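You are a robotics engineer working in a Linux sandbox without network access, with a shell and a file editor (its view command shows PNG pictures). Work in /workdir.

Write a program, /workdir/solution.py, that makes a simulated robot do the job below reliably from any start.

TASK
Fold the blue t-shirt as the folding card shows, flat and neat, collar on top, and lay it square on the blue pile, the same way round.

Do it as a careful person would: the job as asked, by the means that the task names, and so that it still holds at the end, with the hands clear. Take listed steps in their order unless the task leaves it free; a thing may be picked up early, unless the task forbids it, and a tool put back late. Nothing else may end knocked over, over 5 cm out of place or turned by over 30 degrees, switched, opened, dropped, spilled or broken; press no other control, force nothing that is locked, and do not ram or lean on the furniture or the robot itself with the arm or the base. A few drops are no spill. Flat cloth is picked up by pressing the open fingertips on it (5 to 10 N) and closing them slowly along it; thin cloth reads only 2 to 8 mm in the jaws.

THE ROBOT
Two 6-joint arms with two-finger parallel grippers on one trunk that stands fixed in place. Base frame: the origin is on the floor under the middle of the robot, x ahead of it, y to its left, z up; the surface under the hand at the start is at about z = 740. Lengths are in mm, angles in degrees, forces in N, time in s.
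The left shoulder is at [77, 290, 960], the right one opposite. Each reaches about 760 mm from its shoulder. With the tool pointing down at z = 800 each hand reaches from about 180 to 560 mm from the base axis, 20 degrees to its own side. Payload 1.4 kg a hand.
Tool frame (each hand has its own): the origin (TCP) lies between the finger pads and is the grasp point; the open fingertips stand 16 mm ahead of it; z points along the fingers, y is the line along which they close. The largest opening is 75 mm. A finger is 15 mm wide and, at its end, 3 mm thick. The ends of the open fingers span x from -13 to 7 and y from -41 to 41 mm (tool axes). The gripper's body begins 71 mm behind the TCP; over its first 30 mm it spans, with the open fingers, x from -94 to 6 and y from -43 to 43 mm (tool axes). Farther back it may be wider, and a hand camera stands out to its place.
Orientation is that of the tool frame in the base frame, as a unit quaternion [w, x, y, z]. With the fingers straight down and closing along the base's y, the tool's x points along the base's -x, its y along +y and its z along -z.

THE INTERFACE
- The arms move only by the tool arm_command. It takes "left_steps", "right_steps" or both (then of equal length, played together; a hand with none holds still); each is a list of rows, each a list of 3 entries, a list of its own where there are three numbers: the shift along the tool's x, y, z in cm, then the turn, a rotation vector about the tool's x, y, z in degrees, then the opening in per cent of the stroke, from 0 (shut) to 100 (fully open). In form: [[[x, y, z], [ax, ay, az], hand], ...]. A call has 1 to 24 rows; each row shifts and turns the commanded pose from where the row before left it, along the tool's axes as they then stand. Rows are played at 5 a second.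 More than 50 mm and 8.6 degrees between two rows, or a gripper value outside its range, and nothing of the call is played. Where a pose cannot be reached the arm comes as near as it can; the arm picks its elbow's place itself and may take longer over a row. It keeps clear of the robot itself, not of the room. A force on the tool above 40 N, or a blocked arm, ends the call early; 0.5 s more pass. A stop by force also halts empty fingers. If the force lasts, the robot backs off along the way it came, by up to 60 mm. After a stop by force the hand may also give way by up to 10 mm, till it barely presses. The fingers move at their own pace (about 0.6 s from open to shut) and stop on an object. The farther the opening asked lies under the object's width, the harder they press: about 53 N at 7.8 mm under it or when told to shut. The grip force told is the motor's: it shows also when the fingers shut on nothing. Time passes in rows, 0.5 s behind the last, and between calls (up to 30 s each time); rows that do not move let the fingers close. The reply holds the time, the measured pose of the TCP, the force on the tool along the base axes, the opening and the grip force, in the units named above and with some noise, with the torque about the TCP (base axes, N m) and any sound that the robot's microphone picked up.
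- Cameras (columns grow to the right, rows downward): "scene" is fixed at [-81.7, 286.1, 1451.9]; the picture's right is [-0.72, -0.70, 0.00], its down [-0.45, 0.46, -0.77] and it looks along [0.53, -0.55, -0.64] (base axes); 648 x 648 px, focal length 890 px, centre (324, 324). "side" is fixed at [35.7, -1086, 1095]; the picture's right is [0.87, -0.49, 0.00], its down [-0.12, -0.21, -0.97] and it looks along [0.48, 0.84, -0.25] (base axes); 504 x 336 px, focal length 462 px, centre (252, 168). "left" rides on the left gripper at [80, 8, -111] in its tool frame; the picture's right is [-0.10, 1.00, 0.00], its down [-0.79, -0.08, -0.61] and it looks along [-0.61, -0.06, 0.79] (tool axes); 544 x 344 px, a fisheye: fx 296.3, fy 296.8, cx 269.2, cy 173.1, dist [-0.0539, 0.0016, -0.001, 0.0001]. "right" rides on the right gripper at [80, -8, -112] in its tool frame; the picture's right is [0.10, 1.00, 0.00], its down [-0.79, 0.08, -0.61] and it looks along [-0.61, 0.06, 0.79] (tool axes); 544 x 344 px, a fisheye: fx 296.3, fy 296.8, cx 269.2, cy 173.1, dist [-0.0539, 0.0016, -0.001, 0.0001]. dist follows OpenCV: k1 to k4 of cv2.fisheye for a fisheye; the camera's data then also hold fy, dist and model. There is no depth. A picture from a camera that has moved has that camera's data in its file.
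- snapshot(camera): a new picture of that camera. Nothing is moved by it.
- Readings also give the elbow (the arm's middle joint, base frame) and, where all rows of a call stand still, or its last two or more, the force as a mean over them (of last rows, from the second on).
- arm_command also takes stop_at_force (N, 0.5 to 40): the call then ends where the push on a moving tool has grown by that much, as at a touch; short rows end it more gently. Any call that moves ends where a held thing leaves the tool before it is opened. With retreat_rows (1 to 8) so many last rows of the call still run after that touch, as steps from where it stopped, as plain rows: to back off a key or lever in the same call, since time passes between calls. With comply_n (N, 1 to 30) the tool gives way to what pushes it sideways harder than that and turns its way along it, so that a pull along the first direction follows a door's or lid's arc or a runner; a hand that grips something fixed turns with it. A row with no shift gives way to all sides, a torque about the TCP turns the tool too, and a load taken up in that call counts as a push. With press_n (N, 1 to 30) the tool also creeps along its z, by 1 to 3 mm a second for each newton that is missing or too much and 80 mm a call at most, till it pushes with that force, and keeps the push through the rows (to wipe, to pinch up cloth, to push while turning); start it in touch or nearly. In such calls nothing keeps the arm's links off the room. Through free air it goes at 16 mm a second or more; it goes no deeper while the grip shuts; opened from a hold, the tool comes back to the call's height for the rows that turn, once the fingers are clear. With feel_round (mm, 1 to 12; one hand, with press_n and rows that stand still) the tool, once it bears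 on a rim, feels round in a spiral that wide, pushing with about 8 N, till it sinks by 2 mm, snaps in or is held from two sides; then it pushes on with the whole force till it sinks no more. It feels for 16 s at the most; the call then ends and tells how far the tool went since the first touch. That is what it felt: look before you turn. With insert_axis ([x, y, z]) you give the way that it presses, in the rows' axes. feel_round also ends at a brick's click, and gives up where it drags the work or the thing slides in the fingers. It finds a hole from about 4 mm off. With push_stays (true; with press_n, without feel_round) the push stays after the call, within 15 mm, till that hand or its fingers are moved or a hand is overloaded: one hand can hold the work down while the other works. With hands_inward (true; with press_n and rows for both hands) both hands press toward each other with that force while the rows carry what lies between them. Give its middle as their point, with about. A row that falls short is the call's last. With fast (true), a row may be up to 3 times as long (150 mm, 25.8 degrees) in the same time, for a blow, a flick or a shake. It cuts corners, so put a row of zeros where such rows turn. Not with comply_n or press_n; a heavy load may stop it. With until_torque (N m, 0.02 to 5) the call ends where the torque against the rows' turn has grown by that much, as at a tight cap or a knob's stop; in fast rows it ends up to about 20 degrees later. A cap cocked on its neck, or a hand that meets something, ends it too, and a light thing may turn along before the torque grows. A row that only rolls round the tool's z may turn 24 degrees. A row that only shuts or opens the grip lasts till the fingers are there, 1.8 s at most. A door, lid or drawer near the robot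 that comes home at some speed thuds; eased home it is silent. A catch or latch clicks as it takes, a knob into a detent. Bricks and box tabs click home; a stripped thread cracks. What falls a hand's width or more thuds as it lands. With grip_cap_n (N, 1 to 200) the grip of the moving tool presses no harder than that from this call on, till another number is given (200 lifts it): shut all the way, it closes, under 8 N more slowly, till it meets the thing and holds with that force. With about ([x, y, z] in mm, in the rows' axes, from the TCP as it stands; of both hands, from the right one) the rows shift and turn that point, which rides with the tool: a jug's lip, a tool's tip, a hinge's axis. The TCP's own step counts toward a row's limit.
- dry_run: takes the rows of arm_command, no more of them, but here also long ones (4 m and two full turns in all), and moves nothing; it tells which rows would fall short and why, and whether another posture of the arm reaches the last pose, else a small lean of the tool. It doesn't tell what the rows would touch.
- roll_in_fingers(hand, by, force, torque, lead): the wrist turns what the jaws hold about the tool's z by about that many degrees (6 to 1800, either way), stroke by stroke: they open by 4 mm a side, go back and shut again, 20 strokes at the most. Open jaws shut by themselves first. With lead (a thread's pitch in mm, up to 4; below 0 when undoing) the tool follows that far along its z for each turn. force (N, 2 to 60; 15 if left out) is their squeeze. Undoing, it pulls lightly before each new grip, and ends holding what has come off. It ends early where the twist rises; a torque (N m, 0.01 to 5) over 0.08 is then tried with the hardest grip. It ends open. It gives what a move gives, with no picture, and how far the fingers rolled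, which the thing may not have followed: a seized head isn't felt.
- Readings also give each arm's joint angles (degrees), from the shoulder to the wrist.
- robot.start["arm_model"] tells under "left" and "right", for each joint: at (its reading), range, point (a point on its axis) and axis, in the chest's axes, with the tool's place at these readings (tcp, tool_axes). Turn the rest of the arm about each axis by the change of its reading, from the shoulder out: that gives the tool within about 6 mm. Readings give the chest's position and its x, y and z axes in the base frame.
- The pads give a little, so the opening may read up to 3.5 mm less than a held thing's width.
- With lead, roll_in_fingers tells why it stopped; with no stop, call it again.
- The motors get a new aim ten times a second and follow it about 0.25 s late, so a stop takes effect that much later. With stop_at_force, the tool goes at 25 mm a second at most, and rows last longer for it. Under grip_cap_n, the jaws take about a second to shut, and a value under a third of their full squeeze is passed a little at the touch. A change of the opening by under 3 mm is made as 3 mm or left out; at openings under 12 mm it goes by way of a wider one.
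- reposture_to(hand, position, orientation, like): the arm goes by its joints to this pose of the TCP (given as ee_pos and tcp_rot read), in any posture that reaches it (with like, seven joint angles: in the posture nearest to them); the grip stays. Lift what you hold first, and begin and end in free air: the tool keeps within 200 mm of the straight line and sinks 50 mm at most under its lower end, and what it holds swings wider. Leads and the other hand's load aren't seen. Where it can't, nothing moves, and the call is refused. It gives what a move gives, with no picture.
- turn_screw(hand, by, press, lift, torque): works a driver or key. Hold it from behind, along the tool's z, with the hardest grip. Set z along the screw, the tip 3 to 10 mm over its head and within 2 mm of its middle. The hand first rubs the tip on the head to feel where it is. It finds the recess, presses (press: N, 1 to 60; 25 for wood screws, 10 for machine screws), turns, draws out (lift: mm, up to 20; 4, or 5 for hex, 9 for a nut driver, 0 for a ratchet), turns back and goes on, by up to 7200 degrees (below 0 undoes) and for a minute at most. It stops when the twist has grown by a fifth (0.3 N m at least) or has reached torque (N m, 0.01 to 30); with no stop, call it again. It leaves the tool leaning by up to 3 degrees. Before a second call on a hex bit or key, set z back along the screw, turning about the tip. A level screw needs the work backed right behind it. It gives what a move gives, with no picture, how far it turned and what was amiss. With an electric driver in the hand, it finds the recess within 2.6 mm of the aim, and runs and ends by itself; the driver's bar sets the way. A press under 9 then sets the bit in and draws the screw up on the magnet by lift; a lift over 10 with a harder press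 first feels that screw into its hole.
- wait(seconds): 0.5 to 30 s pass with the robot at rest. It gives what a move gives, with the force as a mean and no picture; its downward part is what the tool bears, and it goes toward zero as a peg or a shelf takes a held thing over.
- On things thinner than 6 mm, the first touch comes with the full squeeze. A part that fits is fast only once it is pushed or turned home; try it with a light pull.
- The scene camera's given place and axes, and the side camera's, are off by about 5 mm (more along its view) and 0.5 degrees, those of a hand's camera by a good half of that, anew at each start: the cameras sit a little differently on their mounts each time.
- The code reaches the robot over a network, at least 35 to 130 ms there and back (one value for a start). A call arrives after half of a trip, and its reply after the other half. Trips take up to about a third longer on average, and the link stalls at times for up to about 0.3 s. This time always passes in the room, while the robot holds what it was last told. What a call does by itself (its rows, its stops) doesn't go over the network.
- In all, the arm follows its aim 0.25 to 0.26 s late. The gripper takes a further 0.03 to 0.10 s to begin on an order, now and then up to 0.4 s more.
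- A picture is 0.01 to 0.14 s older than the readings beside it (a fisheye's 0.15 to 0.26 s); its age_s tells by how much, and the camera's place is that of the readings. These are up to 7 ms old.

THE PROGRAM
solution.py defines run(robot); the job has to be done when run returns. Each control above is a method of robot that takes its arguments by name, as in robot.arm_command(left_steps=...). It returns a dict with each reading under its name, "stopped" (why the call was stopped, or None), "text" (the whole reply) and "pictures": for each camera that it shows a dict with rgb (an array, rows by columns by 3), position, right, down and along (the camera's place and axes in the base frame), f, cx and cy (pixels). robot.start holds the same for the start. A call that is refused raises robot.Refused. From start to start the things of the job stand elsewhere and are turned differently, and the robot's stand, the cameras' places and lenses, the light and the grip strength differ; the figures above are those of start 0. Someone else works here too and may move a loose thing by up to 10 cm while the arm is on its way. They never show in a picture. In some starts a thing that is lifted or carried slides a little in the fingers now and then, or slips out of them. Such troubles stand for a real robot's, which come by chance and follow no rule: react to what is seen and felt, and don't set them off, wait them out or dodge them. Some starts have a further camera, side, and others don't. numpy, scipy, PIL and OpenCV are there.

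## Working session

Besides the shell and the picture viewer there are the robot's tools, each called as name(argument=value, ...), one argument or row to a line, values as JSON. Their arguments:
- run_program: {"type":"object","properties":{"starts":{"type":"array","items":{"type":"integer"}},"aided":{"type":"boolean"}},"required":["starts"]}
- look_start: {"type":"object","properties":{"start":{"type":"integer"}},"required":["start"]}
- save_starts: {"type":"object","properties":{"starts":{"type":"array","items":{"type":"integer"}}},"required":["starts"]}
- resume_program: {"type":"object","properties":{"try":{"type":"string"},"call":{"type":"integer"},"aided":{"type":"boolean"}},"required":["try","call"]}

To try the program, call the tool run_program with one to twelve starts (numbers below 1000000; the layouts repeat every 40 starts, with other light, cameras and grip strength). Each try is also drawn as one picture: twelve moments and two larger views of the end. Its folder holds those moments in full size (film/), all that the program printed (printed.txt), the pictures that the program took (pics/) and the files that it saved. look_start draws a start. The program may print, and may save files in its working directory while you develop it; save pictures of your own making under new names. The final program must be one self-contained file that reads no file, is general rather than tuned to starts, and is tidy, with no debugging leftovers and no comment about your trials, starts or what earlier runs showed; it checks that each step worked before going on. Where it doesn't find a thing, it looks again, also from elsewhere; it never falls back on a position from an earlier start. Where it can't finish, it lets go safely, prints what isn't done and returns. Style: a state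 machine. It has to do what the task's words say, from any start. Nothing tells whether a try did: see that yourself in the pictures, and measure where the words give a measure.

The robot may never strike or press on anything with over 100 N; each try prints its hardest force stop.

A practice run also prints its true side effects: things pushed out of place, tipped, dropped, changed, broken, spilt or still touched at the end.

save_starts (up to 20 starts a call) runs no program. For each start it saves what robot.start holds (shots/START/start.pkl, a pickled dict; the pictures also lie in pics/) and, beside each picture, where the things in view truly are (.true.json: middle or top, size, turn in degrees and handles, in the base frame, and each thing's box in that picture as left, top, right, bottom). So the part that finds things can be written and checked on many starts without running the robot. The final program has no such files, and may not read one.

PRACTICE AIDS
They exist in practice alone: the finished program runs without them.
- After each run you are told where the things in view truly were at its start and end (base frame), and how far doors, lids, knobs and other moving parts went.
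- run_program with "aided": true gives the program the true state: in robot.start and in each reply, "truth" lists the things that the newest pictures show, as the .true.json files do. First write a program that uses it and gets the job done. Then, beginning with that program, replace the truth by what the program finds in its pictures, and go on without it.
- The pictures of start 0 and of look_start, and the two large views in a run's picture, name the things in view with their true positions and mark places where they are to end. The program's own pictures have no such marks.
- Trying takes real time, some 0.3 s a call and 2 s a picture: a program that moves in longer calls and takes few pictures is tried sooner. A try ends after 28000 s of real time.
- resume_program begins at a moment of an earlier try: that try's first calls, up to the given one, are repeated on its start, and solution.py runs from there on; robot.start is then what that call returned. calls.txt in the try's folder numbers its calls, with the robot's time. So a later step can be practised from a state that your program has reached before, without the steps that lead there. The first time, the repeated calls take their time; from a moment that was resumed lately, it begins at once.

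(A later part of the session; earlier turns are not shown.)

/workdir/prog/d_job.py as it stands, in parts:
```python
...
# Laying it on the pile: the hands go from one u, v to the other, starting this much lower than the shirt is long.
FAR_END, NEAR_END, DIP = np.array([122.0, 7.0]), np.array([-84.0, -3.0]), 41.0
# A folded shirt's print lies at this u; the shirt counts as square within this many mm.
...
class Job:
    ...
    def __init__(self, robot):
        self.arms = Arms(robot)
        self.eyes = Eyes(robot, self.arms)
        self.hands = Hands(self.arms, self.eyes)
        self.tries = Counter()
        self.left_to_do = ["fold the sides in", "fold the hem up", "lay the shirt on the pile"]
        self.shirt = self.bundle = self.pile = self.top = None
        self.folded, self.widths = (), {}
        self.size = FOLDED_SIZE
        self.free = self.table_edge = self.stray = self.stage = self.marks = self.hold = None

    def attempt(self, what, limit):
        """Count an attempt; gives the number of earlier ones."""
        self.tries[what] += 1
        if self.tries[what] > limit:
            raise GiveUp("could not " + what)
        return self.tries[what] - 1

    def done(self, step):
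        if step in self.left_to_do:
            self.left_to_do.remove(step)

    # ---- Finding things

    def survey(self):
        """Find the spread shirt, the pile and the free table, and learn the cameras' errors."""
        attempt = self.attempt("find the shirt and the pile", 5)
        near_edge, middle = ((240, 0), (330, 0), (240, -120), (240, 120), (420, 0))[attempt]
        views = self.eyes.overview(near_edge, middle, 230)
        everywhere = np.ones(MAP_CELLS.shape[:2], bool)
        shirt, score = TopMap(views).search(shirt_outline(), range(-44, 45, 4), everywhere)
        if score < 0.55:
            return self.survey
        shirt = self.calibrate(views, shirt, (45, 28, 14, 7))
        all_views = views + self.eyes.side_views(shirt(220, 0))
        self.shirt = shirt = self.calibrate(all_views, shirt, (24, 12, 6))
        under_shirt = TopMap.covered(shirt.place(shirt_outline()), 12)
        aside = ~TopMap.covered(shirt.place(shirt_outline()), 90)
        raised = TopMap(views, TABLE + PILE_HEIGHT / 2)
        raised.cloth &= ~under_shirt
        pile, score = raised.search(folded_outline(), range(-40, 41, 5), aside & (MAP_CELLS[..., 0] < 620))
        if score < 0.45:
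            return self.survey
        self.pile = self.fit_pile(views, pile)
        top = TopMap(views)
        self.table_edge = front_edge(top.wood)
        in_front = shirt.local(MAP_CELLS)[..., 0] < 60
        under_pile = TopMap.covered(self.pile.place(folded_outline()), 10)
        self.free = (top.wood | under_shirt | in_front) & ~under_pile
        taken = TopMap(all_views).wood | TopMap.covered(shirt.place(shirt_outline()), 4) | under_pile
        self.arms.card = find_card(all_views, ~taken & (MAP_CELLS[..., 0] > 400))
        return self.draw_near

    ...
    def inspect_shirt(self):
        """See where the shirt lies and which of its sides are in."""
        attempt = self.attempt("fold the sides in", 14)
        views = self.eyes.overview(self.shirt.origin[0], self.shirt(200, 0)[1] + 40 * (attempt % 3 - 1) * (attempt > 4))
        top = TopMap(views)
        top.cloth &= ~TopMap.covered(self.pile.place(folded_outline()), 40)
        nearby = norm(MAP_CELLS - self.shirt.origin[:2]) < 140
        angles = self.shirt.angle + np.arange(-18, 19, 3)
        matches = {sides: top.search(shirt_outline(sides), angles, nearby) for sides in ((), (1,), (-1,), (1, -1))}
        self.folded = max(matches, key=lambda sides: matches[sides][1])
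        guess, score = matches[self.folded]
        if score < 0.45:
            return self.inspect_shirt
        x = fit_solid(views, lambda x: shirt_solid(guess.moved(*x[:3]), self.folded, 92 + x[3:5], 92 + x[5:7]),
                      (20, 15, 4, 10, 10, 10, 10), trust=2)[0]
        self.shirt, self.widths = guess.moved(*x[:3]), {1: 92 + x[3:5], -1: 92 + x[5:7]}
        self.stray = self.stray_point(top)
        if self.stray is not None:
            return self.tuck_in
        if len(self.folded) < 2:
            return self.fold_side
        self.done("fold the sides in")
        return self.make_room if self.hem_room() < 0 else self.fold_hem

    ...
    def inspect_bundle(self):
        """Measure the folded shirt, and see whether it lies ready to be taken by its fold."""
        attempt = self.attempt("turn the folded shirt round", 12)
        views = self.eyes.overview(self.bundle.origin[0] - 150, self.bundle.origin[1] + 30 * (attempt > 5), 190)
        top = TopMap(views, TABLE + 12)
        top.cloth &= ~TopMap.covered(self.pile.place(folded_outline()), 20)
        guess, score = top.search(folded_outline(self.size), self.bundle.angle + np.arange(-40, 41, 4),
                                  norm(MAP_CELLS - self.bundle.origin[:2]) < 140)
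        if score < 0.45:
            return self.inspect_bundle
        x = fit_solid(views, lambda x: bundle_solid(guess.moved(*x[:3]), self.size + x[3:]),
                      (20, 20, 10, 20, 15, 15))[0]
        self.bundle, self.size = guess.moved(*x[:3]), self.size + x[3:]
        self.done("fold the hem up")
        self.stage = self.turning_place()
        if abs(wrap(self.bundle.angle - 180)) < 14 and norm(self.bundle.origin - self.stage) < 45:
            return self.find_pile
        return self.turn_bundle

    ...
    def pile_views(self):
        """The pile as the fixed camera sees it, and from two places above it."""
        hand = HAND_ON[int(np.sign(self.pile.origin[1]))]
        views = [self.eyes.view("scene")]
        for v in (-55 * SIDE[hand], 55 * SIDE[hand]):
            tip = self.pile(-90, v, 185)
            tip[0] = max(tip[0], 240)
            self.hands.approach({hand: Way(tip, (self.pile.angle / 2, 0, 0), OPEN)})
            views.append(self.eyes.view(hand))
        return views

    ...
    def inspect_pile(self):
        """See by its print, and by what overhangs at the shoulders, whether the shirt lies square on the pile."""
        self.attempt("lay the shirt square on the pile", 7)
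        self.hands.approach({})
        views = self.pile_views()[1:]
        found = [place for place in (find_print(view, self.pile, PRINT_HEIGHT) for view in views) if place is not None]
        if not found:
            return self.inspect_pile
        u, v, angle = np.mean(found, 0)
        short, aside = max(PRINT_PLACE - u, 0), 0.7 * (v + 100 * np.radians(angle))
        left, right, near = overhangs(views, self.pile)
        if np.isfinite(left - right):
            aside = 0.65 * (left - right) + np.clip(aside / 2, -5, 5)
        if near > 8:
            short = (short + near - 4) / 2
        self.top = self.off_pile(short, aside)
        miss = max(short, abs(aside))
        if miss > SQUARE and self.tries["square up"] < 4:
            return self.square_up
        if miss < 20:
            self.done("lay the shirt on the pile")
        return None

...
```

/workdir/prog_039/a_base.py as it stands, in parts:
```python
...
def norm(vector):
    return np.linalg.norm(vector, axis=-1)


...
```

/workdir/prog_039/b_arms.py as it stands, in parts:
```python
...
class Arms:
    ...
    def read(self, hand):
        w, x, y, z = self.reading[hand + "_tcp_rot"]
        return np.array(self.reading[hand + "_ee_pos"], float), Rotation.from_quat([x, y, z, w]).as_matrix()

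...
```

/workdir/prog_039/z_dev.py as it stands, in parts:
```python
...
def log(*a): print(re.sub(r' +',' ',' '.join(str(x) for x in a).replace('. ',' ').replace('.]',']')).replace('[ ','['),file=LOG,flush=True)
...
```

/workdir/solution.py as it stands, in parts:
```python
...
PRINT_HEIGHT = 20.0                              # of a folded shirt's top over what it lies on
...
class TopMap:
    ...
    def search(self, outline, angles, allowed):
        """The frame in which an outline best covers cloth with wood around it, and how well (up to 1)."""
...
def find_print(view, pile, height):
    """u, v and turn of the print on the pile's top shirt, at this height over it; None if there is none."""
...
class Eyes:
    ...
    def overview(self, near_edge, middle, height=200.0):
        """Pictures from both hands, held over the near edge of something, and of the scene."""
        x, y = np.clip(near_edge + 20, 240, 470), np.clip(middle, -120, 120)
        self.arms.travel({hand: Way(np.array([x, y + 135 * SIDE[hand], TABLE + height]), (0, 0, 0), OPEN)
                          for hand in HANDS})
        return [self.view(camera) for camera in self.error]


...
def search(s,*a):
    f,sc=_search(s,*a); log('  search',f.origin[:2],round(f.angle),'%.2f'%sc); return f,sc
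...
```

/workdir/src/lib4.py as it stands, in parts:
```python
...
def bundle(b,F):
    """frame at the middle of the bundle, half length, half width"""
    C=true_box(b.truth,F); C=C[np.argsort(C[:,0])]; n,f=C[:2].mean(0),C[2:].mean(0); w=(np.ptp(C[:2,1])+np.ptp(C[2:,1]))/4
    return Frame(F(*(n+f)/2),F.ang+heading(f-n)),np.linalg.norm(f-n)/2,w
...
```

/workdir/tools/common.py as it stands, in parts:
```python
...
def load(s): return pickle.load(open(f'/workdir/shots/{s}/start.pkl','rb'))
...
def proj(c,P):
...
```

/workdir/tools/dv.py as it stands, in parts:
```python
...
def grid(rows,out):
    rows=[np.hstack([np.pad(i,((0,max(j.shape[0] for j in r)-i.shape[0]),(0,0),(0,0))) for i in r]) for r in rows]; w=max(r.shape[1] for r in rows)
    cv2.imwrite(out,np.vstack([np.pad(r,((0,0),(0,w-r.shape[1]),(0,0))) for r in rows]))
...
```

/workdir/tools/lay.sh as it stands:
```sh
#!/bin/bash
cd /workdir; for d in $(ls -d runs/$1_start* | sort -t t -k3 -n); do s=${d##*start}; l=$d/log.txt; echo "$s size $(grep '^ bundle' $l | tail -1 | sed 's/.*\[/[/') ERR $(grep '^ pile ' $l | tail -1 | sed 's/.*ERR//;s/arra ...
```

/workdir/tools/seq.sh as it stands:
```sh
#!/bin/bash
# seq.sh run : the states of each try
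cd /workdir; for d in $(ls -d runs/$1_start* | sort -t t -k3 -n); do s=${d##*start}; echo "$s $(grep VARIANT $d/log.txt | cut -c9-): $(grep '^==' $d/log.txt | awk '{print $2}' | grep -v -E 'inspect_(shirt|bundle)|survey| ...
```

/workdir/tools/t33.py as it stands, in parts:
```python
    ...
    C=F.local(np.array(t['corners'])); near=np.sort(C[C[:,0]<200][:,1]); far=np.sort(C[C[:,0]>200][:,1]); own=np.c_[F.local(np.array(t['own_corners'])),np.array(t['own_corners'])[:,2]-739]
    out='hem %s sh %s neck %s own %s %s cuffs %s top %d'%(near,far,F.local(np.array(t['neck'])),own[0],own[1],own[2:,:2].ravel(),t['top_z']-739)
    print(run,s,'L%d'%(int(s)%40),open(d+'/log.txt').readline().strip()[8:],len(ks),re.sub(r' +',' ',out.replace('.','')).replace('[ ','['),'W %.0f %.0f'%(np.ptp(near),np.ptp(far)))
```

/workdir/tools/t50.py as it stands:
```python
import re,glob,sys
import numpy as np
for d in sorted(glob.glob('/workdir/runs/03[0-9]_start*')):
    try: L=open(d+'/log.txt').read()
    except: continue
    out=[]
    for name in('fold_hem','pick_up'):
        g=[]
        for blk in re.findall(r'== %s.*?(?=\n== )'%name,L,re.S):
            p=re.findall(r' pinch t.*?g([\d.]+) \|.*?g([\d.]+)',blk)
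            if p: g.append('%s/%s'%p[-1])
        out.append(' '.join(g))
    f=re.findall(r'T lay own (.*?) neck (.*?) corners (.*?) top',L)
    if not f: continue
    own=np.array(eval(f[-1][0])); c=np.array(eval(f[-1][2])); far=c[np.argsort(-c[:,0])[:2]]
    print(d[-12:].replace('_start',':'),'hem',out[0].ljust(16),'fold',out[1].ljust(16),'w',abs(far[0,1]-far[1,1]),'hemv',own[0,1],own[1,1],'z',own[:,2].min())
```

```bash
cd /workdir && tools/seq.sh 040 && tools/lay.sh 040 | grep -E 'size|lay neck' ; python3 tools/t50.py | grep ^040; python3 tools/t56.py 040; python3 tools/top.py v/t40.png 040:400 040:402 040:403 040:404 040:407 040:408 040:411 040:412 040:417 040:409 040:439 040:422; mkdir -p prog_040; cp prog/*.py prog_040/
```

```text
400 0: sidex2 hem turnx3 lay ip   [0!] neck [87 3 2] corners [[-109 -70] [101 -52] [86 75] [-102 79]] top 48
402 0: sidex2 hem turnx3 lay ip   [0!] neck [78 -10 6] corners [[-114 -73] [77 -88] [67 97] [-102 94]] top 43
403 0: sidex2 make_roomx2 hem turnx3 lay ip   [0!] neck [95 -5 2] corners [[89 -93] [93 85] [-114 71] [-106 -79]] top 39
404 0: sidex2 make_room hem turnx3 lay ip square_up ip   [0!] neck [103 12 2] corners [[-103 -81] [92 -99] [92 102] [-112 84]] top 41
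407 0: sidex2 hem turnx3 lay ip   [0!] neck [83 -4 2] corners [[-102 -84] [79 -94] [78 95] [-120 72]] top 43
408 0: sidex2 hemx2 turnx3 lay ip square_up ip   [0!] neck [106 -10 2] corners [[-99 -82] [88 -109] [100 90] [-109 75]] top 43
409 0: sidex2 hem turnx3 lay ip square_up ip   [0!] neck [99 -11 2] corners [[-104 -86] [91 -103] [73 92] [-124 73]] top 44
411 0: sidex2 make_room hemx2 turnx3 lay ip square_up ip   [0!] neck [97 2 2] corners [[-103 -82] [94 -88] [78 102] [-123 74]] top 37
412 0: sidex2 hem turnx3 lay ip square_up ip   [0!] neck [98 16 2] corners [[-118 -71] [88 -95] [75 106] [-118 64]] top 44
417 0: sidex2 hem turnx3 lay ip square_up ip   [0!] neck [97 -22 2] corners [[71 -116] [96 68] [-105 76] [-114 -75]] top 41
422 0: sidex2 hem turnx3 lay square_up ip square_up ip   [0!] neck [104 1 2] corners [[95 -97] [82 99] [-112 74] [-104 -99]] top 40
439 0: sidex2 make_room hem turnx3 lay ip square_up ip   [0!] neck [96 2 2] corners [[-98 -74] [95 -90] [86 92] [-113 61]] top 43
400 size [231.5 157.4 167 ] ERR  [-7.5 -11.8] -0.7 tips   [[-78 36 36] [-96 -60 21]]
    T lay neck [84 -2 2]  [[-100 -70] [99 -57] [88 70] [-92 59]] top 52 
402 size [211.2 172.5 192.8] ERR  [12.8 12.2] -0.2 tips   [[-64 65 31] [-67 -48 21]]
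    T lay neck [78 -13 11]  [[-95 -82] [76 -87] [68 95] [-73 89]] top 59 
403 size [224.8 168.8 189.8] ERR  [-7.1 2 ] 1.1 tips   [[-91 56 25] [-87 -58 22]]
    T lay neck [93 -5 2]  [[88 -93] [88 89] [-89 82] [-80 -88]] top 47 
404 size [229.5 184.8 181.7] ERR  [1  7.4] 0.0 tips   [[-83 63 31] [-87 -53 17]]
    T lay neck [78 5 2]  [[-111 -84] [62 -106] [74 96] [-107 86]] top 50 
407 size [214.6 185.1 182.5] ERR  [-6.7 -2.7] 0.8 tips   [[-88 54 33] [-84 -67 20]]
    T lay neck [79 -7 2]  [[-92 -84] [76 -95] [77 93] [-106 76]] top 42 
408 size [224.6 189.8 190.5] ERR  [0.4 -6.6] -0.1 tips   [[-80 49 33] [-75 -71 19]]
    T lay neck [103 -12 2]  [[-78 -95] [90 -102] [99 89] [-97 75]] top 45 
409 size [229.4 178.4 182.4] ERR  [-14.4 -6.2] 0.7 tips   [[-108 45 41] [-116 -59 18]]
    T lay neck [75 -11 2]  [[-106 -83] [62 -101] [49 95] [-119 75]] top 49 
411 size [223 171.8 186.8] ERR  [-13.4 -8.8] -1.3 tips   [[-89 51 30] [-96 -70 18]]
    T lay neck [82 8 5]  [[-85 -78] [87 -82] [65 108] [-103 78]] top 51 
412 size [233.5 162 172 ] ERR  [4.5 -0.2] 1.7 tips   [[-82 46 31] [-77 -56 17]]
    T lay neck [84 -6 2]  [[-90 -82] [71 -112] [71 84] [-98 57]] top 56 
417 size [227.2 175.8 184.6] ERR  [-7.8 -5.3] 0.8 tips   [[-89 50 33] [-86 -68 19]]
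    T lay neck [85 -31 2]  [[66 -112] [57 107] [-87 81] [-88 -86]] top 52 
422 size [229.9 194 180.6] ERR  [-8.6 2.3] 1.1 tips   [[-141 60 27] [-124 -56 21]]
    T lay neck [45 20 2]  [[48 -81] [23 119] [-148 81] [-125 -93]] top 45 
439 size [222.1 166.4 167.3] ERR  [-5.6 -1.5] 0.4 tips   [[-112 47 30] [-106 -51 21]]
    T lay neck [56 1 2]  [[-111 -75] [59 -89] [47 93] [-122 77]] top 44 
040  404 1 ask   32   6 hand   33   6 | neck   23   7 z  2 far   22   6 near   22  -2 under   23   4 | near at -107
040  408 1 ask    0  11 hand    1   7 | neck    1   2 z  2 far   -2  -2 near    0   0 under    2   1 | near at -104
040  409 1 ask   36  -4 hand   33  -4 | neck   25  -1 z  2 far   22   2 near   24 -10 under   24  -4 | near at -114
040  411 1 ask   24  -7 hand   21  -7 | neck   14  -6 z  2 far   10  -6 near    8   0 under    4  -2 | near at -113
040  412 1 ask   16  23 hand   18  23 | neck   13  21 z  2 far    9  18 near    2   4 under    6  10 | near at -118
040  417 1 ask   11  14 hand    8  12 | neck    8   8 z  2 far   24 -18 near    1   0 under    4   4 | near at -109
040  422 1 ask   51 -18 hand   52 -18 | neck   45 -20 z  2 far   44 -19 near   11  -2 under   42 -13 | near at -125
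040  422 2 ask   26  -2 hand   28  -3 | neck   14   1 z  2 far   10   1 near   18  -5 under   12   0 | near at -108
040  439 1 ask   42   4 hand   45   4 | neck   36   1 z  2 far   35   0 near   35   2 under   35  -2 | near at -105
```

View /workdir/v/t40.png

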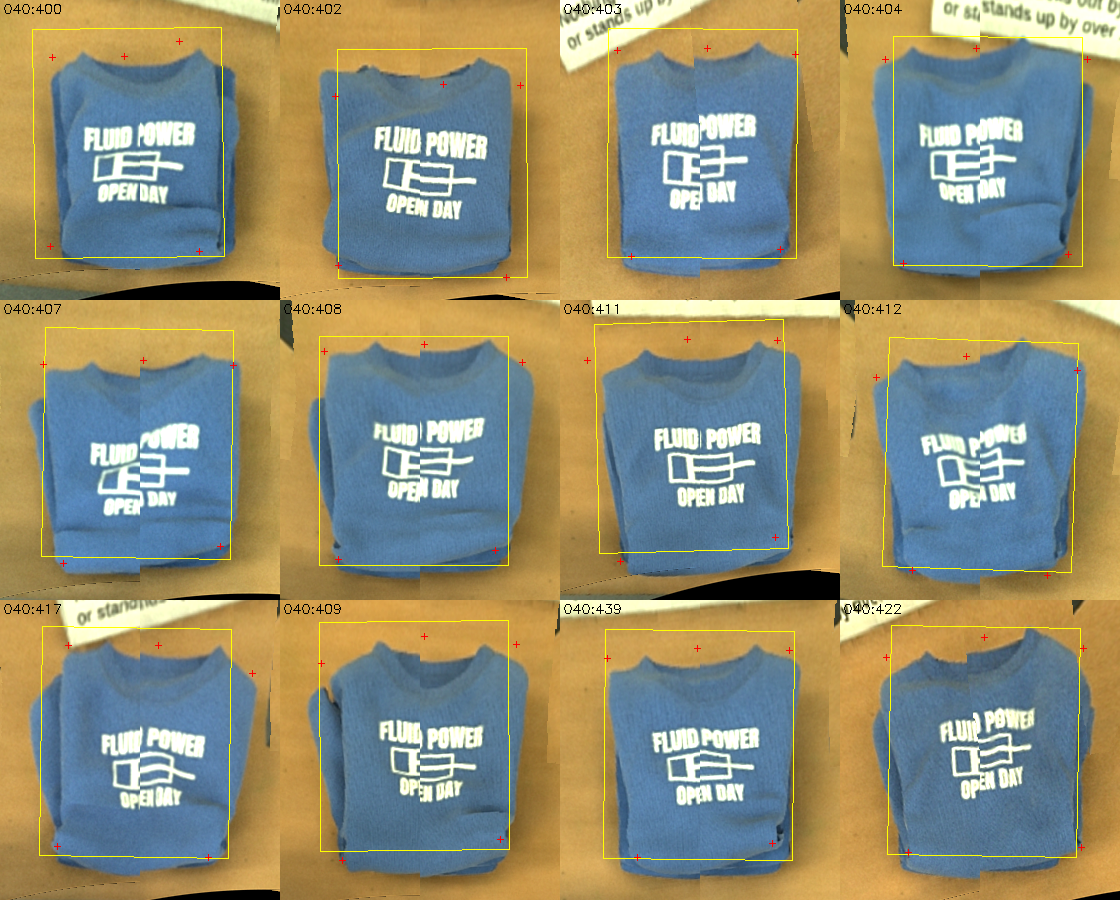

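```bash
cd /workdir && cat > tools/t57.py <<'E'
import re,glob,sys,numpy as np,ast
for run in sys.argv[1:]:
  R=[]
  for l in sorted(glob.glob('/workdir/runs/%s_start*/log.txt'%run)):
    t=open(l).read(); s=int(l.split('start')[1].split('/')[0])
    m=re.findall(r'^ shirt .*\(1, -1\) \{1: array\(\[(.*?)\]\), -1: array\(\[(.*?)\]\)',t,flags=re.M)
    if not m: continue
    w=[float(x) for p in m[-1] for x in p.split(',')]
    o=re.findall(r'T inspect_shirt own (\[.*?\]\])',t); o=np.array(ast.literal_eval(o[-1])) if o else np.full((4,3),np.nan)
    b=re.findall(r'T inspect_bundle own (\[.*?\]\])',t); b=np.array(ast.literal_eval(b[-1])) if b else np.full((4,3),np.nan)
    f=re.findall(r'T FINAL own (\[.*?\]\]) neck (\[.*?\]) corners (\[.*?\]\])',t)
    if f and s%40!=20:
        own,neck,c=(np.array(ast.literal_eval(x),float) for x in f[-1]); far=c[c[:,0]>0]; near=c[c[:,0]<0]
        e=[own[0,1],own[1,1],np.ptp(far[:,1]),np.ptp(near[:,1]),neck[0]-near[:,0].mean(),own[:2,0].mean()]
    else: e=[np.nan]*6
    R.append(w+[o[0,1],o[1,1],b[0,1],b[1,1]]+e)
    if run==sys.argv[-1]: print('   ',s,np.round(R[-1]))
  R=np.array(R); print(run,len(R),'hemL shL hemR shR | strip own | bundle own | final own, farw nearw len hemu\n  ',np.round(np.nanmean(R,0)),'\n  ',np.round(np.nanstd(R,0)))
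E
python3 -W ignore tools/t57.py 033 034 035 037 038 039 040 | sed 's/\. / /g;s/\.\]/]/'
```

```text
033 12 hemL shL hemR shR | strip own | bundle own | final own, farw nearw len hemu
   [ 85  84  83  88 -74  69  nan  nan  nan  nan  nan  nan  nan  nan] 
   [ 5  4  9  4  9 10 nan nan nan nan nan nan nan nan]
034 12 hemL shL hemR shR | strip own | bundle own | final own, farw nearw len hemu
   [ 73  85  74  90 -66  54  nan  nan  nan  nan  nan  nan  nan  nan] 
   [12  5  8  4 16 14 nan nan nan nan nan nan nan nan]
035 12 hemL shL hemR shR | strip own | bundle own | final own, farw nearw len hemu
   [ 76  86  70  85 -62  55 -45  51  58 -47 182 153 207  44] 
   [ 5  4  6  5  7 12 13 13 20 24 24  8 13 18]
037 12 hemL shL hemR shR | strip own | bundle own | final own, farw nearw len hemu
   [ 77  85  73  88 -61  55 -42  52  53 -45 188 154 204  54] 
   [ 5  4  8  4 11 19 20 16 24 19 20  9 11  9]
038 12 hemL shL hemR shR | strip own | bundle own | final own, farw nearw len hemu
   [ 76  85  75  88 -64  54 -46  52  48 -50 181 151 201  67] 
   [ 5  5  8  4  9 14 19 19 15 19  8  6  9 10]
039 12 hemL shL hemR shR | strip own | bundle own | final own, farw nearw len hemu
   [ 77  82  72  86 -61  58 -49  46  43 -45 171 152 196  64] 
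   [ 5  4  6  5 10  6 12 16 24 15 13  6  9 12]
    400 [ 77  88  60  81 -49  68 -31  54  35 -71 127 149 192  40]
    402 [ 78  89  79  94 -82  54 -38  87  78 -35 185 167 186  56]
    403 [ 81  98  73  90 -67  62 -49  32  20  -6 178 150 205  64]
    404 [  92   94   90   83  -91   60  -43   59   67 -102  201  165.
  210   64]
    407 [ 81  82  77  92 -71  62 -70  48  63 -52 189 156 194  59]
    408 [ 81  89  77  97 -65  49 -69  13  60 -74 199 157 210  65]
    409 [ 82  87  81  88 -69  72 -48  67  96 -67 195 159 213  52]
    411 [ 73  94  81 100 -66  57 -56  39  48 -49 190 156 210  62]
    412 [ 65  85  74  87 -65  39 -29  61  58 -60 201 135 216  54]
    417 [ 84  87  85  93 -74  67 -47  69  75 -54 184 151 206  68]
    422 [ 90  91  95  86 -97  64 -54  74  76 -75 196 173 212  38]
    439 [ 79  85  69  80 -47  64 -35  63  30 -44 182 135 202  76]
040 12 hemL shL hemR shR | strip own | bundle own | final own, farw nearw len hemu
   [ 80  89  78  89 -70  60 -47  56  59 -57 186 154 205  58] 
   [ 7  4  9  6 14  9 13 19 21 23 19 11  9 11]
```

```bash
cd /workdir && cat tools/rv.py; cat tools/dv.py | head -40; python3 tools/rv.py v/r40.png 040 "400 404 407 417 409 422" inspect_shirt:-1; python3 tools/rv.py v/r40b.png 040 "400 404 407 417 409 422" inspect_bundle:-1; python3 -c "
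import cv2,numpy as np
a,b=cv2.imread('v/r40.png'),cv2.imread('v/r40b.png'); w=max(a.shape[1],b.shape[1]); p=lambda i:np.pad(i,((0,0),(0,w-i.shape[1]),(0,0)))
cv2.imwrite('v/r40c.png',np.vstack([p(a),p(b)]))"
```

```text
# rv.py out run 'starts' state:k ... : rectified top views (left half from the left hand) in the job's frame
import sys; sys.path.insert(0,'/workdir/tools'); from t30 import *
out,run=sys.argv[1:3]; K=float(os.environ.get('K',.7)); rows=[]
for grp in sys.argv[3].split('/'):
  for a in sys.argv[4:]:
    name,k=a.split(':'); ims=[]
    for s in grp.split():
        try: vs,J=group(run,s,name,int(k))
        except IndexError: continue
        vs=[v for v in vs if v.camera in HANDS]; sh=name=='inspect_shirt'; F=J['shirt' if sh else 'bundle']; lev=TABLE+(8 if sh else 18); R=(470,-30) if sh else (140,-135)
        uu,vv=np.meshgrid(np.arange(*R,-1/K),np.arange(135,-135,-1/K),indexing='ij'); cells=F.place(np.dstack([uu,vv])); acc=[]
        for v in vs:
            px=v.pixels(np.dstack([cells,np.full(uu.shape,lev)])); im=cv2.remap(v.lens['rgb'][:,:,::-1].copy(),px[...,0],px[...,1],cv2.INTER_CUBIC).astype(np.float32)
            acc.append((np.clip(im*min(2.5,215/np.percentile(im.max(2),85)),0,255),v.sample(v.shown,cells,lev),F.local(v.origin)[1]))
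        acc.sort(key=lambda t:-t[2]); useL=np.where(acc[0][1]&acc[1][1],vv>0,acc[0][1]); im=np.ascontiguousarray(np.where(useL[...,None],acc[0][0],acc[1][0]).astype(np.uint8))
        T=vs[-1].lens['truth'].get('shirt')
        if T:
            q=F.local(np.array(T['own_corners']+[T['neck']]))
            for p in np.c_[(135-q[:,1])*K,(R[0]-q[:,0])*K].round().astype(int): cv2.drawMarker(im,tuple(map(int,p)),(0,0,255),cv2.MARKER_CROSS,5)
        cv2.putText(im,s,(3,13),0,.45,(0,0,0),1); ims.append(im)
    rows.append(ims)
grid(rows,out)
# helpers to rebuild Views from a dev run
import sys,time; sys.path.insert(0,'/workdir/tools'); from common import *
exec(''.join(open(f'/workdir/prog/{n}.py').read() for n in('a_base','b_arms','c_eyes','d_job')))
_z=open('/workdir/prog/z_dev.py').read(); exec(_z[_z.index('def restore'):])
def states(run,s): return [(int(f[-7:-4]),pickle.load(open(f,'rb'))) for f in sorted(glob.glob(f'/workdir/runs/{run}_start{s}/s_*.pkl'))]
def pics(run,s,a=0,b=999): return [(int(f[-7:-4]),f.split('_')[-2],f) for f in sorted(glob.glob(f'/workdir/runs/{run}_start{s}/p_*.pkl'),key=lambda f:f[-7:]) if a<int(f[-7:-4])<=b]
def levers(h,tcp,R):
    J=Posture(h,tcp+R@FINGERTIP,hand_angles(R),np.zeros(6)).jacobian(); return np.vstack([R.T@J[3:],R.T@np.radians(J[:3])])
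def mkview(f,cam,error):
    p=pickle.load(open(f,'rb'))
    if cam in HANDS:
        sg=SIDE[cam]; M=np.array([[-.10*sg,1,0],[-.79,-.08*sg,-.61],[-.61,-.06*sg,.79]]); R=Rotation.from_matrix(np.array([p['right'],p['down'],p['along']]).T@M).as_matrix(); piv=p['position']-R@np.array([80,8*sg,-111.5]),R
    else: piv=np.array(p['position']),np.eye(3)
    fg=FINGER_HULL+(0,75/2,0); v=View(cam,p,*piv,levers(cam,*piv) if cam in HANDS else np.zeros((6,0)),(fg,fg*[1,-1,1]) if cam in HANDS else ()); v.correct(error[cam]); return v
COL={'left':(0,0,255),'right':(0,200,0),'scene':(255,0,255)}
def plan(views,F,level,polys=(),R=(-40,490,-280,280),k=1.):
    im=np.full((int((R[1]-R[0])*k),int((R[3]-R[2])*k),3),255,np.uint8); px=lambda q:np.c_[(R[3]-q[:,1])*k,(R[1]-q[:,0])*k].round().astype(np.int32)
    for p in polys: cv2.polylines(im,[px(F.local(p))],1,(170,170,170))
    for v in views:
        for x,y in px(F.local(v.on_level(v.rim,level))):
            if 0<=y<im.shape[0] and 0<=x<im.shape[1]: im[y,x]=COL[v.camera]
    t=views[0].lens['truth'].get('shirt')
    if t:
        for p in px(F.local(np.array(t['corners']+[t['neck']]))): cv2.drawMarker(im,tuple(map(int,p)),(0,0,0),cv2.MARKER_CROSS,7)
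    return im
def shot(v,H):
    im=v.lens['rgb'][:,:,::-1]; im=im[::-1,::-1] if v.camera in HANDS else im
    return cv2.resize(np.ascontiguousarray(im),(im.shape[1]*H//im.shape[0],H),interpolation=cv2.INTER_AREA)
def grid(rows,out):
    rows=[np.hstack([np.pad(i,((0,max(j.shape[0] for j in r)-i.shape[0]),(0,0),(0,0))) for i in r]) for r in rows]; w=max(r.shape[1] for r in rows)
    cv2.imwrite(out,np.vstack([np.pad(r,((0,0),(0,w-r.shape[1]),(0,0))) for r in rows]))
def overlay(v,pts,H=344,gain=True):
    im=v.lens['rgb'][:,:,::-1].astype(np.float32); im=np.ascontiguousarray(np.clip(im*(min(2.5,200/np.percentile(im.max(2),85)) if gain else 1),0,255).astype(np.uint8))
    c=dict(v.lens,position=v.origin,right=v.axes[0],down=v.axes[1],along=v.axes[2])
    for u in proj(c,pts):
        if abs(u).max()<2000: cv2.circle(im,tuple(int(round(x)) for x in u),1,(0,255,255),-1)
    if len(v.rim):
        for u in proj(c,v.origin+v.rim@v.axes*100).round().astype(int):
            if 0<=u[1]<im.shape[0] and 0<=u[0]<im.shape[1]: im[u[1],u[0]]=(0,0,255)
    im=im[::-1,::-1] if v.camera in HANDS else im
```

View /workdir/v/r40c.png

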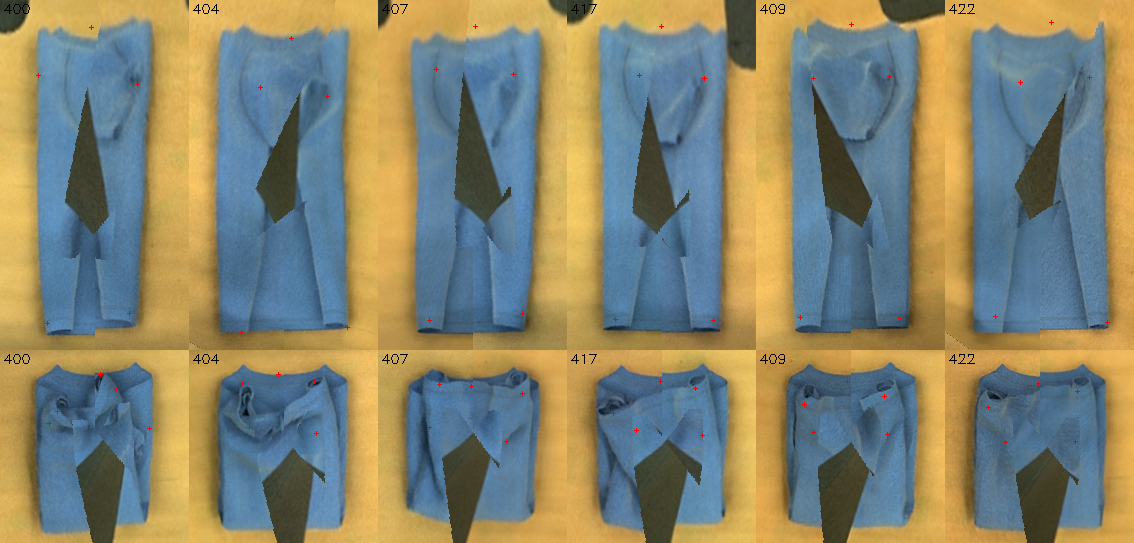

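```bash
cd /workdir && cat > tools/t58.py <<'E'
import re,glob,sys,numpy as np,ast
A=[]
for run in sys.argv[1:]:
  R=[]
  for l in sorted(glob.glob('/workdir/runs/%s_start*/log.txt'%run)):
    t=open(l).read(); s=int(l.split('start')[1].split('/')[0])
    g=lambda tag:[np.array(ast.literal_eval(x),float) for x in re.findall(r'T %s own (\[.*?\]\]) neck (\[.*?\]) corners (\[.*?\]\])'%tag,t)[-1]]
    try: b,h,y=g('inspect_bundle'),g('hang'),g('lay')
    except IndexError: continue
    land=[float(x) for x in re.findall(r'landing \[(.*?)\]',t)[-1].split()]
    err=[float(x) for x in re.findall(r'ERR \(array\(\[(.*?)\]',t)[-1].split(',')]
    if land[0]<-12: continue
    far=y[2][y[2][:,0]>0]; near=y[2][y[2][:,0]<0]; bf=b[2][b[2][:,0]>0]
    R.append([-b[0][:2,1].mean(),-b[1][1],-bf[:,1].mean(), h[0][:2,1].mean(),h[1][1], y[0][:2,1].mean(),y[1][1],far[:,1].mean(),near[:,1].mean(),y[1][0],err[0],err[1]])
  R=np.array(R); A+=list(R); print(run,len(R),np.round(np.nanmean(R,0)),np.round(np.nanstd(R,0)))
A=np.array(A); print('bundle hem,neck,far | hang hem,neck | lay hem,neck,far,near, necku | err u v'); print(np.round(np.nanmean(A,0),1),np.round(np.nanstd(A,0)))
np.set_printoptions(linewidth=200,suppress=True,precision=2); print(np.corrcoef(A[~np.isnan(A).any(1)].T)[[5,6,7,8,9]])
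E
python3 -W ignore tools/t58.py 035 037 038 039 040 | sed 's/\. / /g;s/\.\]/]/g'
```

```text
035 5 [ -4   3   0  -3  -8 -10 -16 -13   1  90  -3  -1] [ 6  3  1 12  8  7  5 11  3 13  5  1]
037 6 [ -9  -0   0   6   7   5 -11  -0  -4  96  -0  -0] [18  4  3 14  4 18 17 16  4 10  6  4]
038 7 [ 4 -2 -2  5 10  0 -5 -1 -2 88  1 -0] [ 8  5  4 11 17  9 18  9  5  8  3  4]
039 9 [  0  -3  -2  -1  -1  -5 -11  -6  -1  87   3  -0] [12  4  4 10 12 13 11  9  4 12  7  3]
040 9 [-2 -2 -1 -1 -0 -2 -7 -1 -4 85 -3 -2] [16  6  5 10 13 13 11  7  5  8  8  7]
bundle hem,neck,far | hang hem,neck | lay hem,neck,far,near, necku | err u v
[-1.7 -1.5 -1.1  1.3  1.6 -2.2 -9.4 -3.7 -2  88.6 -0.1 -0.7] [14  5  4 12 14 13 13 11  5 11  7  5]
[[ 0.14 -0.42 -0.16  0.81 -0.05  1   -0.21  0.4  -0.04 -0.03 -0.08  0.09]
 [ 0.36  0.18  0.02 -0.26  0.63 -0.21  1    0.51 -0.06  0.01 -0.08 -0.14]
 [ 0.31 -0.19  0.01  0.26  0.3   0.4   0.51  1   -0    0.1  -0.06 -0.14]
 [-0.21 -0.13 -0.14  0.05 -0.01 -0.04 -0.06 -0    1   -0.33  0.07  0.43]
 [ 0.05  0.33  0.17  0.1   0.14 -0.03  0.01  0.1  -0.33  1    0.02 -0.14]]
```

```bash
cd /workdir && cat > tools/t59.py <<'E'
# zoomed end pictures of the pile from the side and scene cameras
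import sys; sys.path.insert(0,'/workdir/tools'); from dv import *
ims=[]
for a in sys.argv[3:]:
    run,s=a.split(':'); fs=sorted(glob.glob(f'/workdir/runs/{run}_start{s}/p_end_{sys.argv[2]}_*.pkl'))
    if not fs: continue
    p=pickle.load(open(fs[-1],'rb')); c=np.array(p['truth'][2]['centre'])+[0,0,5]; d=np.linalg.norm(c-p['position']); u=proj(p,c[None])[0]; r=int(p['f']*175/d)
    im=np.pad(p['rgb'][:,:,::-1],((300,300),(300,300),(0,0))); x,y=int(u[0])+300,int(u[1])+300; im=im[y-int(r*.72):y+int(r*.72),x-r:x+r].astype(np.float32)
    im=np.clip(im*min(2.6,215/np.percentile(im.max(2),85)),0,255).astype(np.uint8); im=cv2.resize(im,(390,280),interpolation=cv2.INTER_CUBIC); cv2.putText(im,'%s top %d'%(a,p['truth']['shirt']['top_z']-802),(3,13),0,.45,(0,0,0),1); ims.append(im)
grid([ims[i:i+3] for i in range(0,len(ims),3)],sys.argv[1])
E
python3 tools/t59.py v/s40.png side $(for s in 400 402 403 404 407 408 411 412 417 409 439 422; do echo 040:$s; done)
```

```text
(no output)
```

View /workdir/v/s40.png

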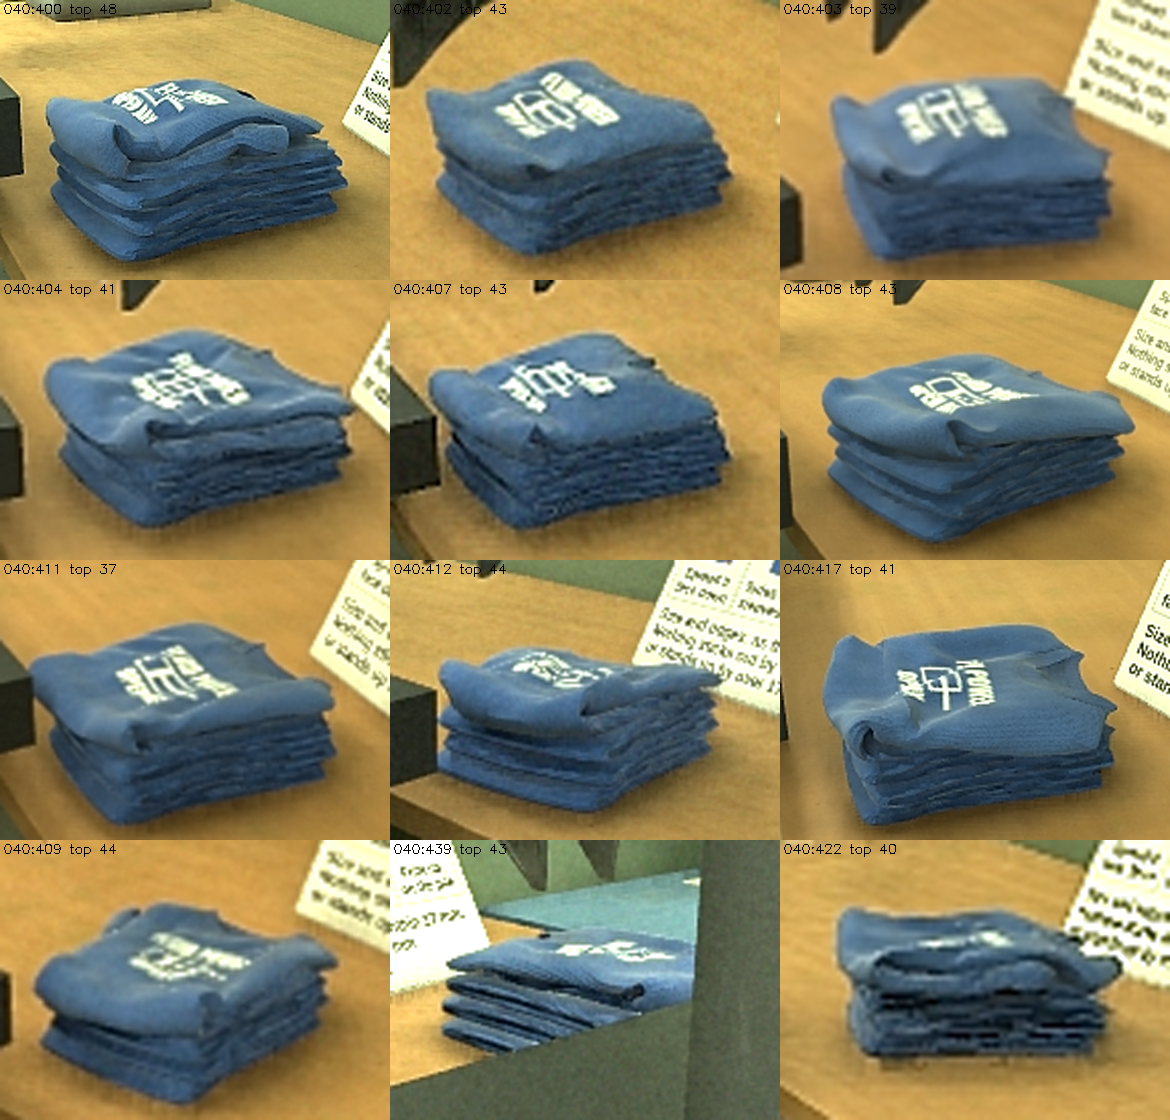

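```bash
cd /workdir && python3 - <<'E'
p='prog/d_job.py'; s=open(p).read()
def rep(a,b):
    global s
    assert s.count(a)==1,a
    s=s.replace(a,b)
rep("np.array([122.0, 7.0]), np.array([-84.0, -3.0]), 41.0","np.array([124.0, 10.0]), np.array([-80.0, -2.0]), 41.0")
rep('''        self.tries = Counter()
''','''        self.tries, self.misses = Counter(), 0
''')
rep('''    # ---- Finding things

''','''    # ---- Finding things

    def found(self, success):
        """Count the looks in a row that found nothing."""
        self.misses = 0 if success else self.misses + 1
        return success

    def elsewhere(self):
        """How far to the left of their usual places the hands look from, after such looks."""
        return (0, 60, -60)[self.misses % 3]

''')
rep('''        attempt = self.attempt("fold the sides in", 14)
        views = self.eyes.overview(self.shirt.origin[0], self.shirt(200, 0)[1] + 40 * (attempt % 3 - 1) * (attempt > 4))
''','''        self.attempt("fold the sides in", 14)
        views = self.eyes.overview(self.shirt.origin[0], self.shirt(200, 0)[1] + self.elsewhere())
''')
rep('''        if score < 0.45:
            return self.inspect_shirt
''','''        if not self.found(score > 0.45):
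            return self.inspect_shirt
''')
rep('''        attempt = self.attempt("turn the folded shirt round", 12)
        views = self.eyes.overview(self.bundle.origin[0] - 150, self.bundle.origin[1] + 30 * (attempt > 5), 190)
''','''        self.attempt("turn the folded shirt round", 12)
        views = self.eyes.overview(self.bundle.origin[0] - 150, self.bundle.origin[1] + self.elsewhere(), 190)
''')
rep('''        if score < 0.45:
            return self.inspect_bundle
''','''        if not self.found(score > 0.45):
            return self.inspect_bundle
''')
rep('''            tip = self.pile(-90, v, 185)
''','''            tip = self.pile(-90, v + self.elsewhere(), 185 + abs(self.elsewhere()) / 2)
''')
rep('''        if score < 0.45:
            return self.find_pile
''','''        if not self.found(score > 0.45):
            return self.find_pile
''')
rep('''        found = [place for place in (find_print(view, self.pile, PRINT_HEIGHT) for view in views) if place is not None]
        if not found:
            return self.inspect_pile
        u, v, angle = np.mean(found, 0)
''','''        seen = [place for place in (find_print(view, self.pile, PRINT_HEIGHT) for view in views) if place is not None]
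        if not self.found(bool(seen)):
            return self.inspect_pile
        u, v, angle = np.mean(seen, 0)
''')
open(p,'w').write(s)
E
tools/mk.sh final; awk 'length>120' solution.py; wc -l solution.py; python3 - <<'E'
import ast,re,collections
src=open('/workdir/solution.py').read(); t=ast.parse(src)
uses=collections.Counter(re.findall(r'[A-Za-z_][A-Za-z_0-9]*',src))
names=set()
for n in ast.walk(t):
    if isinstance(n,(ast.FunctionDef,ast.ClassDef)): names.add(n.name)
    if isinstance(n,ast.Name) and isinstance(n.ctx,ast.Store): names.add(n.id)
    if isinstance(n,ast.Attribute) and isinstance(n.ctx,ast.Store): names.add(n.attr)
print('once:',[n for n in names if uses[n]<2])
for f in ast.walk(t):
    if isinstance(f,ast.FunctionDef):
        st={n.id for n in ast.walk(f) if isinstance(n,ast.Name) and isinstance(n.ctx,ast.Store)}|{a.arg for a in f.args.args}
        ld={n.id for n in ast.walk(f) if isinstance(n,ast.Name) and isinstance(n.ctx,ast.Load)}
        if st-ld-{'_','self'}: print(f.name,st-ld)
print([l for l in src.split('\n') if re.search(r'open\(|pickle|truth|print\(|import ',l)])
E
sed -n '/^def run/,$p' solution.py
```

```text
1375 solution.py
once: ['__call__', 'run']
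['import re', 'from collections import Counter, namedtuple', 'import cv2', 'import numpy as np', 'from scipy.optimize import least_squares', 'from scipy.spatial.transform import Rotation', 'def find_print(view, pile, height):', '        found = {view.camera: find_print(view, self.pile, 0) for view in views}', '        seen = [place for place in (find_print(view, self.pile, PRINT_HEIGHT) for view in views) if place is not None]', '        print("Stopping:", reason)', '    print("Not done: " + "; ".join(job.left_to_do) if job.left_to_do else "The shirt is folded and on the pile.")']
def run(robot):
    job = Job(robot)
    state = job.survey
    try:
        while state:
            state = state()
    except (GiveUp, robot.Refused) as reason:
        print("Stopping:", reason)
        job.hands.let_go()
    job.arms.travel({hand: job.arms.parked(hand) for hand in HANDS})
    print("Not done: " + "; ".join(job.left_to_do) if job.left_to_do else "The shirt is folded and on the pile.")
```

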